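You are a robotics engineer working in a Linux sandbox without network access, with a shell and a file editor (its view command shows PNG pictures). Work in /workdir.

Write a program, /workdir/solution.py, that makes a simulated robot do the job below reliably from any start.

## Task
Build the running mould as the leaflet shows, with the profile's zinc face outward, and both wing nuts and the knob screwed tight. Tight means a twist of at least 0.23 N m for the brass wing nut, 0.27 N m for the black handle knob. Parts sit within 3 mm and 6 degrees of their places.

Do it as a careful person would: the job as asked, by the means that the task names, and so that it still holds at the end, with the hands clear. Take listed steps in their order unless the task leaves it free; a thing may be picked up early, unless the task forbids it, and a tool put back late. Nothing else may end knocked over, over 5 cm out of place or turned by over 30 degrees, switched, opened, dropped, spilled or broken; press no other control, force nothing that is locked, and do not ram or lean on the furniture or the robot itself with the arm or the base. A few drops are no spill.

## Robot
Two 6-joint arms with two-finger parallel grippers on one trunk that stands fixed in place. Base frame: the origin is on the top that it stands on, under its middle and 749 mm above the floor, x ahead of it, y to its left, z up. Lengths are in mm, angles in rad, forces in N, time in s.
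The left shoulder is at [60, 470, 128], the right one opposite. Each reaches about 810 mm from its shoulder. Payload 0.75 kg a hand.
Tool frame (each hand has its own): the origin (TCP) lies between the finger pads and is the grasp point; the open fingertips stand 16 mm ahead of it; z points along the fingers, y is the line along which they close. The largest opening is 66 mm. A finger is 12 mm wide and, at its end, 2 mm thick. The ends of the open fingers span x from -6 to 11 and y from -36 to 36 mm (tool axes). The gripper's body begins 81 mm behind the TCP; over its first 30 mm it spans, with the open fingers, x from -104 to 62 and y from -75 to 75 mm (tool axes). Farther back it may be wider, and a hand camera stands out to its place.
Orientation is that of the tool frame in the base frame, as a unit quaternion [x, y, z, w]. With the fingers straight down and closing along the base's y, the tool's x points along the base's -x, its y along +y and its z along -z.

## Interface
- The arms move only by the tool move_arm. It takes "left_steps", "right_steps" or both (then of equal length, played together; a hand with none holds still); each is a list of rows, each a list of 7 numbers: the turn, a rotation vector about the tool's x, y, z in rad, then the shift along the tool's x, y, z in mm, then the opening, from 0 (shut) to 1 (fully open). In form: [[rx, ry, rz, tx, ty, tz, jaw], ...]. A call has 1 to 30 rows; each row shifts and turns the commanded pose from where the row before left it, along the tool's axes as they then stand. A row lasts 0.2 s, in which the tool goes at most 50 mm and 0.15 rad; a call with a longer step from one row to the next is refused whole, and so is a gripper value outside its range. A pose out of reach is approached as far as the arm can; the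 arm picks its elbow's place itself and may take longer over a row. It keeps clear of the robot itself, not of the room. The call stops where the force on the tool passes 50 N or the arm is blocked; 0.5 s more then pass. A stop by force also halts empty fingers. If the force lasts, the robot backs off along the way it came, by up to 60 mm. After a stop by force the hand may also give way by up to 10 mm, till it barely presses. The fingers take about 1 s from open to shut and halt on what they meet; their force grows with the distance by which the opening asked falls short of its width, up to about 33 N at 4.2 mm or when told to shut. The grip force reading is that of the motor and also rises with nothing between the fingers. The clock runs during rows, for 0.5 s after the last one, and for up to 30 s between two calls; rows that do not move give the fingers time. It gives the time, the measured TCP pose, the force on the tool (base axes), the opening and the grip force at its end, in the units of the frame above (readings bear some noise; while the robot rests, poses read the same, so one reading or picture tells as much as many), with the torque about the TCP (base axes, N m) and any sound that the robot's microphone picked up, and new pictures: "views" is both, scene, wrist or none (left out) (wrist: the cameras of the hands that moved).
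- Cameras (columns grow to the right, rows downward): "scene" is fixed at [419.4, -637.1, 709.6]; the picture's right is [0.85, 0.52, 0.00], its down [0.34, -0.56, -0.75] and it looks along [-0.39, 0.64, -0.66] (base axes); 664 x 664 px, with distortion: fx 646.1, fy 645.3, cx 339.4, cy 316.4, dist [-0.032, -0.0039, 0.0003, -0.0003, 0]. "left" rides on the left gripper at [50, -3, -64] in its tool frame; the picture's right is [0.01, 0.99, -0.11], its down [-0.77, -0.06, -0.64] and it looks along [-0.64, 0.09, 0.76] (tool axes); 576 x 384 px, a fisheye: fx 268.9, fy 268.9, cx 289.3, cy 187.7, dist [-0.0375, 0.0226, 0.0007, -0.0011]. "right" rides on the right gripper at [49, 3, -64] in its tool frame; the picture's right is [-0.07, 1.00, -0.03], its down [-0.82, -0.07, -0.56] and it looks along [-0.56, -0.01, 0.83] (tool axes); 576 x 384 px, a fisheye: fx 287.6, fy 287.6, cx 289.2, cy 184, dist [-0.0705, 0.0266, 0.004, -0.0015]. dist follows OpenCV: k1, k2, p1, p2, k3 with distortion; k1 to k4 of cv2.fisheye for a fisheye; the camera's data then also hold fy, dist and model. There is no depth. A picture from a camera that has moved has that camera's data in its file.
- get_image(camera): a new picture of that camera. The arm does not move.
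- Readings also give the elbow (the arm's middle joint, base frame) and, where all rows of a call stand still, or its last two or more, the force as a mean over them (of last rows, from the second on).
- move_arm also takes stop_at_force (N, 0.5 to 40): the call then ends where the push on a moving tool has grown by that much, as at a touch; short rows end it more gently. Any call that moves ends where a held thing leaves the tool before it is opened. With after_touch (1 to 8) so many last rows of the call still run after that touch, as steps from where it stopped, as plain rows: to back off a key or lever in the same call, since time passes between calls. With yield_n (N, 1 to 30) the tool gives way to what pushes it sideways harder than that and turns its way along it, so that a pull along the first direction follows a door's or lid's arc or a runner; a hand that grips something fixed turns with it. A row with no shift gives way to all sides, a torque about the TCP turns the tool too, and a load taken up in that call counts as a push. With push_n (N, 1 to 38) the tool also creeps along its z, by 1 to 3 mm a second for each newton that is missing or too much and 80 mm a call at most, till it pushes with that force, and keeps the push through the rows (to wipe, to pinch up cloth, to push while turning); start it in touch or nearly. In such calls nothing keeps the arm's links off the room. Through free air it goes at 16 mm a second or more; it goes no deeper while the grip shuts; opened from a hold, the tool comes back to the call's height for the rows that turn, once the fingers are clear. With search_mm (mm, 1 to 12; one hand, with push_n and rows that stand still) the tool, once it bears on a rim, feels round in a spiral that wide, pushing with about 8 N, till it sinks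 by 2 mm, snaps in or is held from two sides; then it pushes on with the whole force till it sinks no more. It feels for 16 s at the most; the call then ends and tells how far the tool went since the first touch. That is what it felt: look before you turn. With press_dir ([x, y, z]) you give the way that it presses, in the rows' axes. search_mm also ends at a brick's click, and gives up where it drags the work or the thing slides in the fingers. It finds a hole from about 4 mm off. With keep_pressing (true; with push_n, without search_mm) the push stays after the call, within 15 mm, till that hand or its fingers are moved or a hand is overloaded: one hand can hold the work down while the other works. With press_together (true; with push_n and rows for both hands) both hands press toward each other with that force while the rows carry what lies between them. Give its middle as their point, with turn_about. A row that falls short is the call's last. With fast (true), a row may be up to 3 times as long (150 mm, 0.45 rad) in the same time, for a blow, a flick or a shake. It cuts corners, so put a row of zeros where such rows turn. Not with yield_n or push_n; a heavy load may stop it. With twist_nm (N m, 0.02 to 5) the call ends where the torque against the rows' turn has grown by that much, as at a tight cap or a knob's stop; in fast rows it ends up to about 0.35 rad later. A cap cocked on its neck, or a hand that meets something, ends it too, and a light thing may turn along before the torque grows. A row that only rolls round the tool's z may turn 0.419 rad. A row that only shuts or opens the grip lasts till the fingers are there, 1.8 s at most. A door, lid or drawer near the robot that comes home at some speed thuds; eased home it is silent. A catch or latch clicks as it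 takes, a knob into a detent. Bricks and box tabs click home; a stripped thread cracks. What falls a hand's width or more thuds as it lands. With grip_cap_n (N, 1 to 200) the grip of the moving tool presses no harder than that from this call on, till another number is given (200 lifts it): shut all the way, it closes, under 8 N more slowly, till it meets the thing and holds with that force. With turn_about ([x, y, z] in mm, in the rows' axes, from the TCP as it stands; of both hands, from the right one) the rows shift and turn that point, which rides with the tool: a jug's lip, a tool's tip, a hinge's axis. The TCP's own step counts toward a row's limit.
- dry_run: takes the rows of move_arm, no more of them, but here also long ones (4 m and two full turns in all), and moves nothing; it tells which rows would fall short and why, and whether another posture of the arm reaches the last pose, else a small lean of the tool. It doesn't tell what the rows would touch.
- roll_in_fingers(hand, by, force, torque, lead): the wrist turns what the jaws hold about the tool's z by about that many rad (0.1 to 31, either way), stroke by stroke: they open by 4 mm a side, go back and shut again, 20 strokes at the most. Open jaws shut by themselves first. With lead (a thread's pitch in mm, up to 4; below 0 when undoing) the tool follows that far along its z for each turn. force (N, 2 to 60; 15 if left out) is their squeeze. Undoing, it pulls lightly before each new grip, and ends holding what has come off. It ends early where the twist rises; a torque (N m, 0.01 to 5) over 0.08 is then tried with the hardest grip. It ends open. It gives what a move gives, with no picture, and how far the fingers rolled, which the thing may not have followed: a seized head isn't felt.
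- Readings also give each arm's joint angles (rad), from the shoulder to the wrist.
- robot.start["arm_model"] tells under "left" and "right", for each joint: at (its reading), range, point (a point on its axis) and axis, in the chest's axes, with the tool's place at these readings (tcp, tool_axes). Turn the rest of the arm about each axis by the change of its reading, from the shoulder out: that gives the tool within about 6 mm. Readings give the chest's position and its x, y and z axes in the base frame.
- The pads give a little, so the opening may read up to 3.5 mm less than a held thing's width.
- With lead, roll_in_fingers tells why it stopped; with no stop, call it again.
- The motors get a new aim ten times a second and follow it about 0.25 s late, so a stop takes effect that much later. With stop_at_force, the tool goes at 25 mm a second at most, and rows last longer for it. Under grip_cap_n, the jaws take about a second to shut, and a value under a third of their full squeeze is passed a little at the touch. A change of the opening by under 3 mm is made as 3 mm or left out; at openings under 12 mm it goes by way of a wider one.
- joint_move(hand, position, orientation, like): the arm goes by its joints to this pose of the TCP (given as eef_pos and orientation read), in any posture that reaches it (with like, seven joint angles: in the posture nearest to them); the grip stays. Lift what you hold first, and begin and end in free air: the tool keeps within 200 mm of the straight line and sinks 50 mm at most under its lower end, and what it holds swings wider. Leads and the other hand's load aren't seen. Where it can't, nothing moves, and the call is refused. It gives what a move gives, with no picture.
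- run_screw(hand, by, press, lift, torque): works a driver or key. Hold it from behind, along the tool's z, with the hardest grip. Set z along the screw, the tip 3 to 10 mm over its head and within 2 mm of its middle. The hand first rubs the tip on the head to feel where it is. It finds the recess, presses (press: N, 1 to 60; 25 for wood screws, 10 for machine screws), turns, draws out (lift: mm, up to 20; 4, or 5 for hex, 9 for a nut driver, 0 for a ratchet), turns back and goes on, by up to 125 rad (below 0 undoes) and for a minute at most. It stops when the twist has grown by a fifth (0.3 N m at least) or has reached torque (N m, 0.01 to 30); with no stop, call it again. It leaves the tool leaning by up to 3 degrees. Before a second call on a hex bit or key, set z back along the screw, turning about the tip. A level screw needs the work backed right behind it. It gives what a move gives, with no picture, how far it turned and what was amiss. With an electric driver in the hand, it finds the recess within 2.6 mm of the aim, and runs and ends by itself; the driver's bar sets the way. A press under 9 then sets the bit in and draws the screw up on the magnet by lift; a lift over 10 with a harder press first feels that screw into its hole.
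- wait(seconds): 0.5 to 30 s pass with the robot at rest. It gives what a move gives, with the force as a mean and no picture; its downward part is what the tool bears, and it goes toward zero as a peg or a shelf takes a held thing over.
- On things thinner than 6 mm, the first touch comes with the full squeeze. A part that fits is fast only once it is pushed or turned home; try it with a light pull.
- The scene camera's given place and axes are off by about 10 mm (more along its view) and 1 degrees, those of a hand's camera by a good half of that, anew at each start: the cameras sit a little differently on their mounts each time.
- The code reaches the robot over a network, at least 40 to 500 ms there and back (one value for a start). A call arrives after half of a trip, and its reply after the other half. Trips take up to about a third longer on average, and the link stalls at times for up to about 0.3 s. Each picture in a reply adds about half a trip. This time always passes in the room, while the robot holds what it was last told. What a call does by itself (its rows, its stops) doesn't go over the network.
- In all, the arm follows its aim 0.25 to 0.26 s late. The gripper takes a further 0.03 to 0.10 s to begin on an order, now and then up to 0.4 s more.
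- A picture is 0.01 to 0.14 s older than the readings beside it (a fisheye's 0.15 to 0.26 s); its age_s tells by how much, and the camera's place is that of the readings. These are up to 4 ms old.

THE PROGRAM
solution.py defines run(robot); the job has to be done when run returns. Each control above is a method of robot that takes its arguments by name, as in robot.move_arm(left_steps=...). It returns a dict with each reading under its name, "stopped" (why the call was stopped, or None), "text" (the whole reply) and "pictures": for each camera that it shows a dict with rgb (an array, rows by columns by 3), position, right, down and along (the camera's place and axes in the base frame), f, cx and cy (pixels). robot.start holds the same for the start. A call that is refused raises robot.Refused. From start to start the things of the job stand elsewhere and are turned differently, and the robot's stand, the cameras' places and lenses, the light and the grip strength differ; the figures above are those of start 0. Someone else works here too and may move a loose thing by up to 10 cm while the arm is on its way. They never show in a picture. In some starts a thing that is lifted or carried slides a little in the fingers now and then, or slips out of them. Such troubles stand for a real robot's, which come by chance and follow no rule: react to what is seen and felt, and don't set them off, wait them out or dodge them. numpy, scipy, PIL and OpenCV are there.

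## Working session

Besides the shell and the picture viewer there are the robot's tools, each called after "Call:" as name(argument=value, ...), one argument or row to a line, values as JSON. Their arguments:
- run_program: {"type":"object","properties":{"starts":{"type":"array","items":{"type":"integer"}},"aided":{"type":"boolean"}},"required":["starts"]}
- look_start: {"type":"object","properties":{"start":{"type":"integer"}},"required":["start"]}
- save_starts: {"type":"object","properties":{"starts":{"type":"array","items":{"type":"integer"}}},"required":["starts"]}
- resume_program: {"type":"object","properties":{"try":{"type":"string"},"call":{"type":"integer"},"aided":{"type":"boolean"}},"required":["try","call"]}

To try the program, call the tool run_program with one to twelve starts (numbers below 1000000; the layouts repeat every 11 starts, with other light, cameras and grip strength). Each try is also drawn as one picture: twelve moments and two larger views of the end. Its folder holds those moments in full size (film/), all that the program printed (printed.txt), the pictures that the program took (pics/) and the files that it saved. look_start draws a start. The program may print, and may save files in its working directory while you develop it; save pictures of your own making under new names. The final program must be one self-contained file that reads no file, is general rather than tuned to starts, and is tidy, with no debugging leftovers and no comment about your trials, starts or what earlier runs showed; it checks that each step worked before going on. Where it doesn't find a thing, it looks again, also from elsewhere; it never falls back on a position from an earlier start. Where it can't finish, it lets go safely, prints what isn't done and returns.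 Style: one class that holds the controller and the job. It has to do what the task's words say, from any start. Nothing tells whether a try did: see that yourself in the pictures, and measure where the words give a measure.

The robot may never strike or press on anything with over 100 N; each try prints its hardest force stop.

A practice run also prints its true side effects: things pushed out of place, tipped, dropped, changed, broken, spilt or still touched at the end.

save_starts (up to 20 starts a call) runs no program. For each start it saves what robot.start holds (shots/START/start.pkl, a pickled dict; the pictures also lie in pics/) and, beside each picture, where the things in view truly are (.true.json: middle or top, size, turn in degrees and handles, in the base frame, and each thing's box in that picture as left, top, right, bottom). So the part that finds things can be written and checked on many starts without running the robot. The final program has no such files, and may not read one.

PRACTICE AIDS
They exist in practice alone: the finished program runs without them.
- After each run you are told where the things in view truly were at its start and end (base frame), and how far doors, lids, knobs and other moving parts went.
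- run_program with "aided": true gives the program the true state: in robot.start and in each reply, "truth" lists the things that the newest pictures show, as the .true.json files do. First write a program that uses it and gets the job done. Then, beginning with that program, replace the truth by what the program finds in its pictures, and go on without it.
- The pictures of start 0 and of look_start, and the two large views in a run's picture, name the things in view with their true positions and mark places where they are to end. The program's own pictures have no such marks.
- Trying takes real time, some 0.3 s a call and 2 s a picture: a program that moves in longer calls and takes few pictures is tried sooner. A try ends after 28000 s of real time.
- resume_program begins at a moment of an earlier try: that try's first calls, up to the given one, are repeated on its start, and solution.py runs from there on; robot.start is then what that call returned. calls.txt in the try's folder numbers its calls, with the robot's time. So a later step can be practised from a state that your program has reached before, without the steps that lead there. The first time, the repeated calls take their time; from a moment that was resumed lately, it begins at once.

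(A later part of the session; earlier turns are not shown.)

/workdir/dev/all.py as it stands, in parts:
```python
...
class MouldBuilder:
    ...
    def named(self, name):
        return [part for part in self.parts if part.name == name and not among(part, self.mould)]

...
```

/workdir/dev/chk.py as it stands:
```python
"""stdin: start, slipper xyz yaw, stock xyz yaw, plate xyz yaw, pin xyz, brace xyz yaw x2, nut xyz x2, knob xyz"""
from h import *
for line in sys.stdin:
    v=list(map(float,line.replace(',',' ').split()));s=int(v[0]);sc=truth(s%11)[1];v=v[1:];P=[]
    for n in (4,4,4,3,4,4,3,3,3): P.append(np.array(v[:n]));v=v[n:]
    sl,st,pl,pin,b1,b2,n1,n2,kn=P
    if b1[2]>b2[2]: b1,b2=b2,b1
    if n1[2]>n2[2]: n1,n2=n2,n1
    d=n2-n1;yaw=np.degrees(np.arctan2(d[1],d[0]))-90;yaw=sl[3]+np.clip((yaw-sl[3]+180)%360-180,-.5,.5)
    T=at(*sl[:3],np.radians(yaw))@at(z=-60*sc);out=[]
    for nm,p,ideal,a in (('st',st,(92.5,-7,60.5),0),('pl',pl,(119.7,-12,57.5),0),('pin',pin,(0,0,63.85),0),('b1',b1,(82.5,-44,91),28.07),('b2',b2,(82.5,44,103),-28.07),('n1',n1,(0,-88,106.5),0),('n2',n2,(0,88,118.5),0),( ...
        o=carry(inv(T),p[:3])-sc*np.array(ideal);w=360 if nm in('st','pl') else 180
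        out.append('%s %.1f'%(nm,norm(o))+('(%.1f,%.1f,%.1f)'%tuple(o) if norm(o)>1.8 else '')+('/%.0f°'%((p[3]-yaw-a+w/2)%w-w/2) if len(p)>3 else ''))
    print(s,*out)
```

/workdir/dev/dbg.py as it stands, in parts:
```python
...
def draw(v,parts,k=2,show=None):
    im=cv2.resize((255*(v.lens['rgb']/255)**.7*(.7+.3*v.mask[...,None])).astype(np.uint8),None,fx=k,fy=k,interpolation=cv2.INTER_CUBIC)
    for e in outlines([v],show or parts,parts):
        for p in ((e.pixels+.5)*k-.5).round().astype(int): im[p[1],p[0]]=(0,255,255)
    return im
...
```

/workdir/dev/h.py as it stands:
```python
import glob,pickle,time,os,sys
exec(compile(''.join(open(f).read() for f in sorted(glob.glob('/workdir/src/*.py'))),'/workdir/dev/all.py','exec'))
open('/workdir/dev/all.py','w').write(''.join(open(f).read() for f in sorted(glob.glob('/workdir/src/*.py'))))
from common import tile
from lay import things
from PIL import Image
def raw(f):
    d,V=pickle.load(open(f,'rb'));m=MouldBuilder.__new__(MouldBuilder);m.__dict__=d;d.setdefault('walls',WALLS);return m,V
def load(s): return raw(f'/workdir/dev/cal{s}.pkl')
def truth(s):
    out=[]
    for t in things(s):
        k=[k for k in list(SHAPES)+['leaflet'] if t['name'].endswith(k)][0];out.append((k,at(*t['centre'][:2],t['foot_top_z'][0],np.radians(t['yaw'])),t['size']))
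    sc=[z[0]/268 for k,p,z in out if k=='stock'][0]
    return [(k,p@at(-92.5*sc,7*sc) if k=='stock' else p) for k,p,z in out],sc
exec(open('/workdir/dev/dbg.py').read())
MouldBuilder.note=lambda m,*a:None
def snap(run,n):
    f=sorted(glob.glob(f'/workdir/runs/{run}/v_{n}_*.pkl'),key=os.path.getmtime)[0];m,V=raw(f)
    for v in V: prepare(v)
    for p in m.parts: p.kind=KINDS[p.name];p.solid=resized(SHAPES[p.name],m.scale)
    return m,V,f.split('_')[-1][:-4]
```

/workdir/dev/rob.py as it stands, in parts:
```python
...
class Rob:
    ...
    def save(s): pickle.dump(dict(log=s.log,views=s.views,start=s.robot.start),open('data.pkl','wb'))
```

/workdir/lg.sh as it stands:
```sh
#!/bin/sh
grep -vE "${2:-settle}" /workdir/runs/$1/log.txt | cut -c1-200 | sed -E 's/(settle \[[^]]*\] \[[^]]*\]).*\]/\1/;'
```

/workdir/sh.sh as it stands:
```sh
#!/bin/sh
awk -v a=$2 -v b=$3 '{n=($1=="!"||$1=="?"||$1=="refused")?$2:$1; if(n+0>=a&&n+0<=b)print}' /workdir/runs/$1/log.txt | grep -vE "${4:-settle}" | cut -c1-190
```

Call:
run_program(
  starts=[77,78,79,80,81,82,83,84,85,86,87],
  aided=true,
)

```text
start 77: the program ran to its end; ended at 1660 s after 1119 calls; force stops 0; side effects: none; picture: runs/047_start77/film.png
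truly, at the start (base frame, mm): slotted beech slipper middle [87.0, -123.0, 54.0], turned 97.0 degrees; notched pine stock middle [-130.0, 235.0, 54.0], turned 95.0 degrees; zinc profile plate middle [94.0, 183.0, 51.0], turned -91.0 degrees; red-headed locking pin middle [92.0, 68.0, 34.0], turned 139.0 degrees; dark wooden brace middle [77.0, -234.0, -3.0], turned -155.0 degrees; dark wooden brace middle [-25.0, -332.0, -3.0], turned -179.0 degrees; brass wing nut middle [145.0, 43.0, 1.0], turned 103.0 degrees; brass wing nut middle [235.0, 116.0, 1.0], turned 95.0 degrees; black handle knob middle [168.0, 293.0, 20.0], turned 81.0 degrees; slotted wooden block middle [93.0, 168.0, 3.0], turned 89.0 degrees
truly, at the end (base frame, mm): slotted beech slipper middle [185.0, -45.0, 66.0], turned -139.0 degrees; notched pine stock middle [-130.0, 235.0, 54.0], turned 95.0 degrees; zinc profile plate middle [93.0, 184.0, 51.0], turned -91.0 degrees; red-headed locking pin middle [92.0, 68.0, 34.0], turned 139.0 degrees; dark wooden brace middle [77.0, -234.0, -3.0], turned -155.0 degrees; dark wooden brace middle [-25.0, -332.0, -3.0], turned -179.0 degrees; brass wing nut middle [-42.0, 203.0, 1.0], turned -36.0 degrees; brass wing nut middle [235.0, 116.0, 1.0], turned 95.0 degrees; black handle knob middle [168.0, 293.0, 20.0], turned 81.0 degrees
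Mishap: the slipper isn't where it should be.
Mishap: the slipper is nowhere to be seen.
Mishap: the slipper is nowhere to be seen.
Mishap: the slipper is nowhere to be seen.
Mishap: the slipper is nowhere to be seen.
Mishap: the slipper is nowhere to be seen.
Mishap: the slipper is nowhere to be seen.
Mishap: the slipper is nowhere to be seen.
Not done: slipper, stock, pin, profile plate, low brace, high brace, low wing nut, high wing nut, knob.

start 78: the program ran to its end; ended at 2429 s after 1478 calls; force stops 0; side effects: none; picture: runs/047_start78/film.png
truly, at the start (base frame, mm): slotted beech slipper middle [15.0, -126.0, 52.0], turned 92.0 degrees; notched pine stock middle [-11.0, 195.0, 53.0], turned 84.0 degrees; zinc profile plate middle [118.0, 172.0, 49.0], turned -91.0 degrees; red-headed locking pin middle [116.0, 65.0, 34.0], turned -92.0 degrees; dark wooden brace middle [31.0, -229.0, 0.0], turned 169.0 degrees; dark wooden brace middle [-10.0, -311.0, 0.0], turned -164.0 degrees; brass wing nut middle [188.0, -3.0, 3.0], turned 103.0 degrees; brass wing nut middle [236.0, 223.0, 3.0], turned 90.0 degrees; black handle knob middle [183.0, 315.0, 21.0], turned 42.0 degrees; slotted wooden block middle [118.0, 157.0, 6.0], turned 89.0 degrees
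truly, at the end (base frame, mm): slotted beech slipper middle [154.0, -104.0, 52.0], turned 58.0 degrees; notched pine stock middle [207.0, -32.0, 53.0], turned 58.0 degrees; zinc profile plate middle [225.0, -12.0, 49.0], turned 58.0 degrees; red-headed locking pin middle [154.0, -104.0, 56.0], turned -35.0 degrees; dark wooden brace middle [233.0, -59.0, 82.0], turned -94.0 degrees; dark wooden brace middle [160.0, -14.0, 94.0], turned -150.0 degrees; brass wing nut middle [225.0, -150.0, 97.0], turned -71.0 degrees; brass wing nut middle [82.0, -59.0, 109.0], turned -71.0 degrees; black handle knob middle [239.0, 32.0, 126.0], turned -31.0 degrees
Mishap: the nut isn't where it should be.
The running mould is built and screwed tight.

start 79: the program ran to its end; ended at 2624 s after 1495 calls; force stops 0; side effects: none; picture: runs/047_start79/film.png
truly, at the start (base frame, mm): slotted beech slipper middle [142.0, 180.0, 58.0], turned -88.0 degrees; notched pine stock middle [241.0, -266.0, 58.0], turned -127.0 degrees; zinc profile plate middle [138.0, -150.0, 55.0], turned 86.0 degrees; red-headed locking pin middle [146.0, -40.0, 39.0], turned -16.0 degrees; dark wooden brace middle [167.0, 275.0, 3.0], turned -5.0 degrees; dark wooden brace middle [198.0, 329.0, 3.0], turned -11.0 degrees; brass wing nut middle [53.0, -82.0, 7.0], turned -100.0 degrees; brass wing nut middle [-18.0, -173.0, 7.0], turned -55.0 degrees; black handle knob middle [9.0, -292.0, 25.0], turned -83.0 degrees; leaflet middle [482.0, -18.0, 125.0], turned -98.0 degrees; slotted wooden block middle [139.0, -135.0, 10.0], turned -94.0 degrees
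truly, at the end (base frame, mm): slotted beech slipper middle [304.0, -26.0, 58.0], turned 161.0 degrees; notched pine stock middle [219.0, 12.0, 58.0], turned 160.0 degrees; zinc profile plate middle [195.0, 25.0, 55.0], turned 160.0 degrees; red-headed locking pin middle [304.0, -26.0, 62.0], turned -156.0 degrees; dark wooden brace middle [241.0, 44.0, 89.0], turned -171.0 degrees; dark wooden brace middle [212.0, -39.0, 101.0], turned 133.0 degrees; brass wing nut middle [333.0, 58.0, 105.0], turned 170.0 degrees; brass wing nut middle [274.0, -109.0, 117.0], turned -73.0 degrees; black handle knob middle [148.0, 30.0, 135.0], turned 21.0 degrees
The running mould is built and screwed tight.

start 80: the program ran to its end; ended at 2060 s after 1330 calls; force stops 0; side effects: none; picture: runs/047_start80/film.png
truly, at the start (base frame, mm): slotted beech slipper middle [112.0, -106.0, 56.0], turned 81.0 degrees; notched pine stock middle [-120.0, 204.0, 57.0], turned 87.0 degrees; zinc profile plate middle [109.0, 236.0, 53.0], turned -84.0 degrees; red-headed locking pin middle [120.0, 129.0, 38.0], turned -104.0 degrees; dark wooden brace middle [136.0, -224.0, 3.0], turned -180.0 degrees; dark wooden brace middle [173.0, -287.0, 3.0], turned -169.0 degrees; brass wing nut middle [193.0, 87.0, 7.0], turned 86.0 degrees; brass wing nut middle [234.0, 170.0, 7.0], turned 65.0 degrees; black handle knob middle [173.0, 357.0, 25.0], turned 136.0 degrees; slotted wooden block middle [110.0, 222.0, 9.0], turned 96.0 degrees
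truly, at the end (base frame, mm): slotted beech slipper middle [182.0, -60.0, 56.0], turned 129.0 degrees; notched pine stock middle [131.0, 14.0, 57.0], turned 128.0 degrees; zinc profile plate middle [118.0, 39.0, 53.0], turned 128.0 degrees; red-headed locking pin middle [182.0, -61.0, 60.0], turned -96.0 degrees; dark wooden brace middle [164.0, 30.0, 87.0], turned 157.0 degrees; dark wooden brace middle [97.0, -24.0, 99.0], turned -80.0 degrees; brass wing nut middle [114.0, -114.0, 114.0], turned -39.0 degrees; brass wing nut middle [249.0, -6.0, 102.0], turned 51.0 degrees; black handle knob middle [81.0, 66.0, 131.0], turned 118.0 degrees
The running mould is built and screwed tight.

start 81: the program ran to its end; ended at 2372 s after 1513 calls; force stops 0; side effects: none; picture: runs/047_start81/film.png
truly, at the start (base frame, mm): slotted beech slipper middle [168.0, 153.0, 54.0], turned -107.0 degrees; notched pine stock middle [142.0, -213.0, 54.0], turned 107.0 degrees; zinc profile plate middle [224.0, -156.0, 51.0], turned -68.0 degrees; red-headed locking pin middle [263.0, -252.0, 36.0], turned 147.0 degrees; dark wooden brace middle [158.0, 271.0, 3.0], turned 12.0 degrees; dark wooden brace middle [149.0, 342.0, 3.0], turned 11.0 degrees; brass wing nut middle [10.0, -106.0, 6.0], turned -115.0 degrees; brass wing nut middle [-3.0, -208.0, 6.0], turned -81.0 degrees; black handle knob middle [38.0, -285.0, 23.0], turned -61.0 degrees; leaflet middle [453.0, 197.0, 128.0], turned -98.0 degrees; slotted wooden block middle [229.0, -169.0, 9.0], turned 112.0 degrees
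truly, at the end (base frame, mm): slotted beech slipper middle [209.0, 31.0, 54.0], turned -51.0 degrees; notched pine stock middle [258.0, -40.0, 54.0], turned -51.0 degrees; zinc profile plate middle [272.0, -64.0, 51.0], turned -51.0 degrees; red-headed locking pin middle [209.0, 32.0, 58.0], turned -113.0 degrees; dark wooden brace middle [225.0, -56.0, 83.0], turned -23.0 degrees; dark wooden brace middle [290.0, -4.0, 94.0], turned 101.0 degrees; brass wing nut middle [274.0, 84.0, 109.0], turned -43.0 degrees; brass wing nut middle [144.0, -21.0, 98.0], turned -133.0 degrees; black handle knob middle [307.0, -89.0, 126.0], turned -115.0 degrees; leaflet middle [453.0, 197.0, 128.0], turned -98.0 degrees
The running mould is built and screwed tight.

start 82: the program ran to its end; ended at 2281 s after 1508 calls; force stops 0; side effects: none; picture: runs/047_start82/film.png
truly, at the start (base frame, mm): slotted beech slipper middle [97.0, -110.0, 52.0], turned 81.0 degrees; notched pine stock middle [-41.0, 232.0, 52.0], turned 113.0 degrees; zinc profile plate middle [54.0, 195.0, 49.0], turned -80.0 degrees; red-headed locking pin middle [71.0, 94.0, 34.0], turned -55.0 degrees; dark wooden brace middle [145.0, -205.0, 1.0], turned -174.0 degrees; dark wooden brace middle [-42.0, -332.0, 1.0], turned 166.0 degrees; brass wing nut middle [90.0, 45.0, 5.0], turned 44.0 degrees; brass wing nut middle [254.0, 150.0, 5.0], turned 95.0 degrees; black handle knob middle [115.0, 212.0, 21.0], turned 73.0 degrees; slotted wooden block middle [57.0, 181.0, 7.0], turned 100.0 degrees
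truly, at the end (base frame, mm): slotted beech slipper middle [228.0, -60.0, 52.0], turned -171.0 degrees; notched pine stock middle [142.0, -67.0, 52.0], turned -171.0 degrees; zinc profile plate middle [116.0, -67.0, 49.0], turned -171.0 degrees; red-headed locking pin middle [227.0, -60.0, 55.0], turned -46.0 degrees; dark wooden brace middle [159.0, -112.0, 92.0], turned -19.0 degrees; dark wooden brace middle [145.0, -32.0, 81.0], turned 37.0 degrees; brass wing nut middle [241.0, -141.0, 106.0], turned 179.0 degrees; brass wing nut middle [215.0, 21.0, 95.0], turned 179.0 degrees; black handle knob middle [76.0, -85.0, 123.0], turned -143.0 degrees
Mishap: the left arm can't reach its work.
The running mould is built and screwed tight.

start 83: the program ran to its end; ended at 2828 s after 1737 calls; force stops 0; side effects: none; picture: runs/047_start83/film.png
truly, at the start (base frame, mm): slotted beech slipper middle [53.0, -131.0, 57.0], turned 110.0 degrees; notched pine stock middle [-66.0, 218.0, 57.0], turned 115.0 degrees; zinc profile plate middle [81.0, 233.0, 54.0], turned -98.0 degrees; red-headed locking pin middle [66.0, 120.0, 37.0], turned 62.0 degrees; dark wooden brace middle [51.0, -254.0, 1.0], turned -179.0 degrees; dark wooden brace middle [-3.0, -334.0, 1.0], turned -179.0 degrees; brass wing nut middle [214.0, 46.0, 5.0], turned 91.0 degrees; brass wing nut middle [192.0, 183.0, 5.0], turned 71.0 degrees; black handle knob middle [239.0, 321.0, 23.0], turned 120.0 degrees; slotted wooden block middle [79.0, 218.0, 7.0], turned 82.0 degrees
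truly, at the end (base frame, mm): slotted beech slipper middle [165.0, -54.0, 57.0], turned -150.0 degrees; notched pine stock middle [79.0, -96.0, 57.0], turned -150.0 degrees; zinc profile plate middle [51.0, -106.0, 54.0], turned -150.0 degrees; red-headed locking pin middle [165.0, -55.0, 61.0], turned -87.0 degrees; dark wooden brace middle [68.0, -57.0, 89.0], turned 58.0 degrees; dark wooden brace middle [113.0, -136.0, 101.0], turned 2.0 degrees; brass wing nut middle [210.0, -133.0, 117.0], turned -164.0 degrees; brass wing nut middle [120.0, 25.0, 105.0], turned -164.0 degrees; black handle knob middle [17.0, -140.0, 136.0], turned 95.0 degrees
The running mould is built and screwed tight.

start 84: the program ran to its end; ended at 2597 s after 1671 calls; force stops 0; side effects: none; picture: runs/047_start84/film.png
truly, at the start (base frame, mm): slotted beech slipper middle [55.0, -169.0, 55.0], turned 79.0 degrees; notched pine stock middle [-29.0, 215.0, 55.0], turned 115.0 degrees; zinc profile plate middle [97.0, 247.0, 52.0], turned -86.0 degrees; red-headed locking pin middle [105.0, 137.0, 36.0], turned 16.0 degrees; dark wooden brace middle [173.0, -238.0, 1.0], turned -178.0 degrees; dark wooden brace middle [42.0, -347.0, 1.0], turned -170.0 degrees; brass wing nut middle [208.0, 123.0, 4.0], turned 100.0 degrees; brass wing nut middle [244.0, 166.0, 4.0], turned 130.0 degrees; black handle knob middle [187.0, 300.0, 22.0], turned 95.0 degrees; slotted wooden block middle [98.0, 232.0, 7.0], turned 94.0 degrees
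truly, at the end (base frame, mm): slotted beech slipper middle [198.0, 15.0, 55.0], turned -141.0 degrees; notched pine stock middle [123.0, -38.0, 55.0], turned -141.0 degrees; zinc profile plate middle [97.0, -51.0, 52.0], turned -141.0 degrees; red-headed locking pin middle [199.0, 15.0, 59.0], turned -126.0 degrees; dark wooden brace middle [106.0, -3.0, 86.0], turned -112.0 degrees; dark wooden brace middle [162.0, -71.0, 98.0], turned 12.0 degrees; brass wing nut middle [254.0, -53.0, 114.0], turned -40.0 degrees; brass wing nut middle [142.0, 84.0, 101.0], turned 89.0 degrees; black handle knob middle [70.0, -89.0, 132.0], turned -8.0 degrees
The running mould is built and screwed tight.

start 85: the program ran to its end; ended at 2339 s after 1573 calls; force stops 0; side effects: none; picture: runs/047_start85/film.png
truly, at the start (base frame, mm): slotted beech slipper middle [99.0, -156.0, 54.0], turned 94.0 degrees; notched pine stock middle [-124.0, 128.0, 55.0], turned 93.0 degrees; zinc profile plate middle [58.0, 217.0, 52.0], turned -66.0 degrees; red-headed locking pin middle [101.0, 120.0, 36.0], turned 1.0 degrees; dark wooden brace middle [95.0, -257.0, 2.0], turned -178.0 degrees; dark wooden brace middle [89.0, -332.0, 2.0], turned 179.0 degrees; brass wing nut middle [154.0, 80.0, 6.0], turned 99.0 degrees; brass wing nut middle [205.0, 173.0, 6.0], turned 72.0 degrees; black handle knob middle [72.0, 337.0, 23.0], turned 68.0 degrees; slotted wooden block middle [64.0, 204.0, 8.0], turned 114.0 degrees
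truly, at the end (base frame, mm): slotted beech slipper middle [182.0, -2.0, 54.0], turned -141.0 degrees; notched pine stock middle [109.0, -53.0, 55.0], turned -141.0 degrees; zinc profile plate middle [85.0, -66.0, 52.0], turned -141.0 degrees; red-headed locking pin middle [182.0, -2.0, 58.0], turned -141.0 degrees; dark wooden brace middle [93.0, -19.0, 84.0], turned -112.0 degrees; dark wooden brace middle [148.0, -85.0, 96.0], turned -169.0 degrees; brass wing nut middle [236.0, -67.0, 111.0], turned -91.0 degrees; brass wing nut middle [128.0, 64.0, 99.0], turned -148.0 degrees; black handle knob middle [59.0, -102.0, 128.0], turned 106.0 degrees
The running mould is built and screwed tight.

start 86: the program ran to its end; ended at 2072 s after 1455 calls; force stops 0; side effects: none; picture: runs/047_start86/film.png
truly, at the start (base frame, mm): slotted beech slipper middle [38.0, -144.0, 58.0], turned 103.0 degrees; notched pine stock middle [-65.0, 192.0, 59.0], turned 94.0 degrees; zinc profile plate middle [52.0, 234.0, 55.0], turned -110.0 degrees; red-headed locking pin middle [15.0, 132.0, 40.0], turned -169.0 degrees; dark wooden brace middle [94.0, -247.0, 5.0], turned -168.0 degrees; dark wooden brace middle [104.0, -304.0, 5.0], turned -177.0 degrees; brass wing nut middle [185.0, 125.0, 8.0], turned 75.0 degrees; brass wing nut middle [207.0, 219.0, 8.0], turned 127.0 degrees; black handle knob middle [146.0, 374.0, 27.0], turned 98.0 degrees; slotted wooden block middle [47.0, 220.0, 11.0], turned 70.0 degrees
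truly, at the end (base frame, mm): slotted beech slipper middle [185.0, -17.0, 58.0], turned -153.0 degrees; notched pine stock middle [101.0, -53.0, 59.0], turned -153.0 degrees; zinc profile plate middle [73.0, -61.0, 55.0], turned -153.0 degrees; red-headed locking pin middle [185.0, -18.0, 62.0], turned 38.0 degrees; dark wooden brace middle [132.0, -93.0, 101.0], turned -1.0 degrees; dark wooden brace middle [93.0, -16.0, 89.0], turned -125.0 degrees; brass wing nut middle [225.0, -95.0, 116.0], turned 92.0 degrees; brass wing nut middle [145.0, 60.0, 104.0], turned -103.0 degrees; black handle knob middle [40.0, -92.0, 134.0], turned 131.0 degrees
The running mould is built and screwed tight.

start 87: the program ran to its end; ended at 2315 s after 1338 calls; force stops 0; side effects: none; picture: runs/047_start87/film.png
truly, at the start (base frame, mm): slotted beech slipper middle [190.0, 134.0, 59.0], turned -88.0 degrees; notched pine stock middle [210.0, -280.0, 60.0], turned -71.0 degrees; zinc profile plate middle [299.0, -130.0, 56.0], turned 96.0 degrees; red-headed locking pin middle [287.0, -21.0, 41.0], turned -84.0 degrees; dark wooden brace middle [75.0, 245.0, 6.0], turned 11.0 degrees; dark wooden brace middle [234.0, 351.0, 6.0], turned 15.0 degrees; brass wing nut middle [106.0, -183.0, 9.0], turned -116.0 degrees; brass wing nut middle [67.0, -98.0, 9.0], turned -103.0 degrees; black handle knob middle [113.0, -295.0, 27.0], turned -41.0 degrees; leaflet middle [445.0, 41.0, 129.0], turned -78.0 degrees; slotted wooden block middle [298.0, -115.0, 12.0], turned -84.0 degrees
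truly, at the end (base frame, mm): slotted beech slipper middle [202.0, -30.0, 59.0], turned 139.0 degrees; notched pine stock middle [137.0, 34.0, 60.0], turned 140.0 degrees; zinc profile plate middle [118.0, 56.0, 56.0], turned 140.0 degrees; red-headed locking pin middle [202.0, -30.0, 63.0], turned 56.0 degrees; dark wooden brace middle [110.0, -11.0, 102.0], turned -68.0 degrees; dark wooden brace middle [167.0, 57.0, 90.0], turned -12.0 degrees; brass wing nut middle [259.0, 37.0, 106.0], turned 40.0 degrees; brass wing nut middle [145.0, -97.0, 118.0], turned 38.0 degrees; black handle knob middle [76.0, 76.0, 136.0], turned 117.0 degrees
Mishap: the plate isn't where it should be.
The running mould is built and screwed tight.
```

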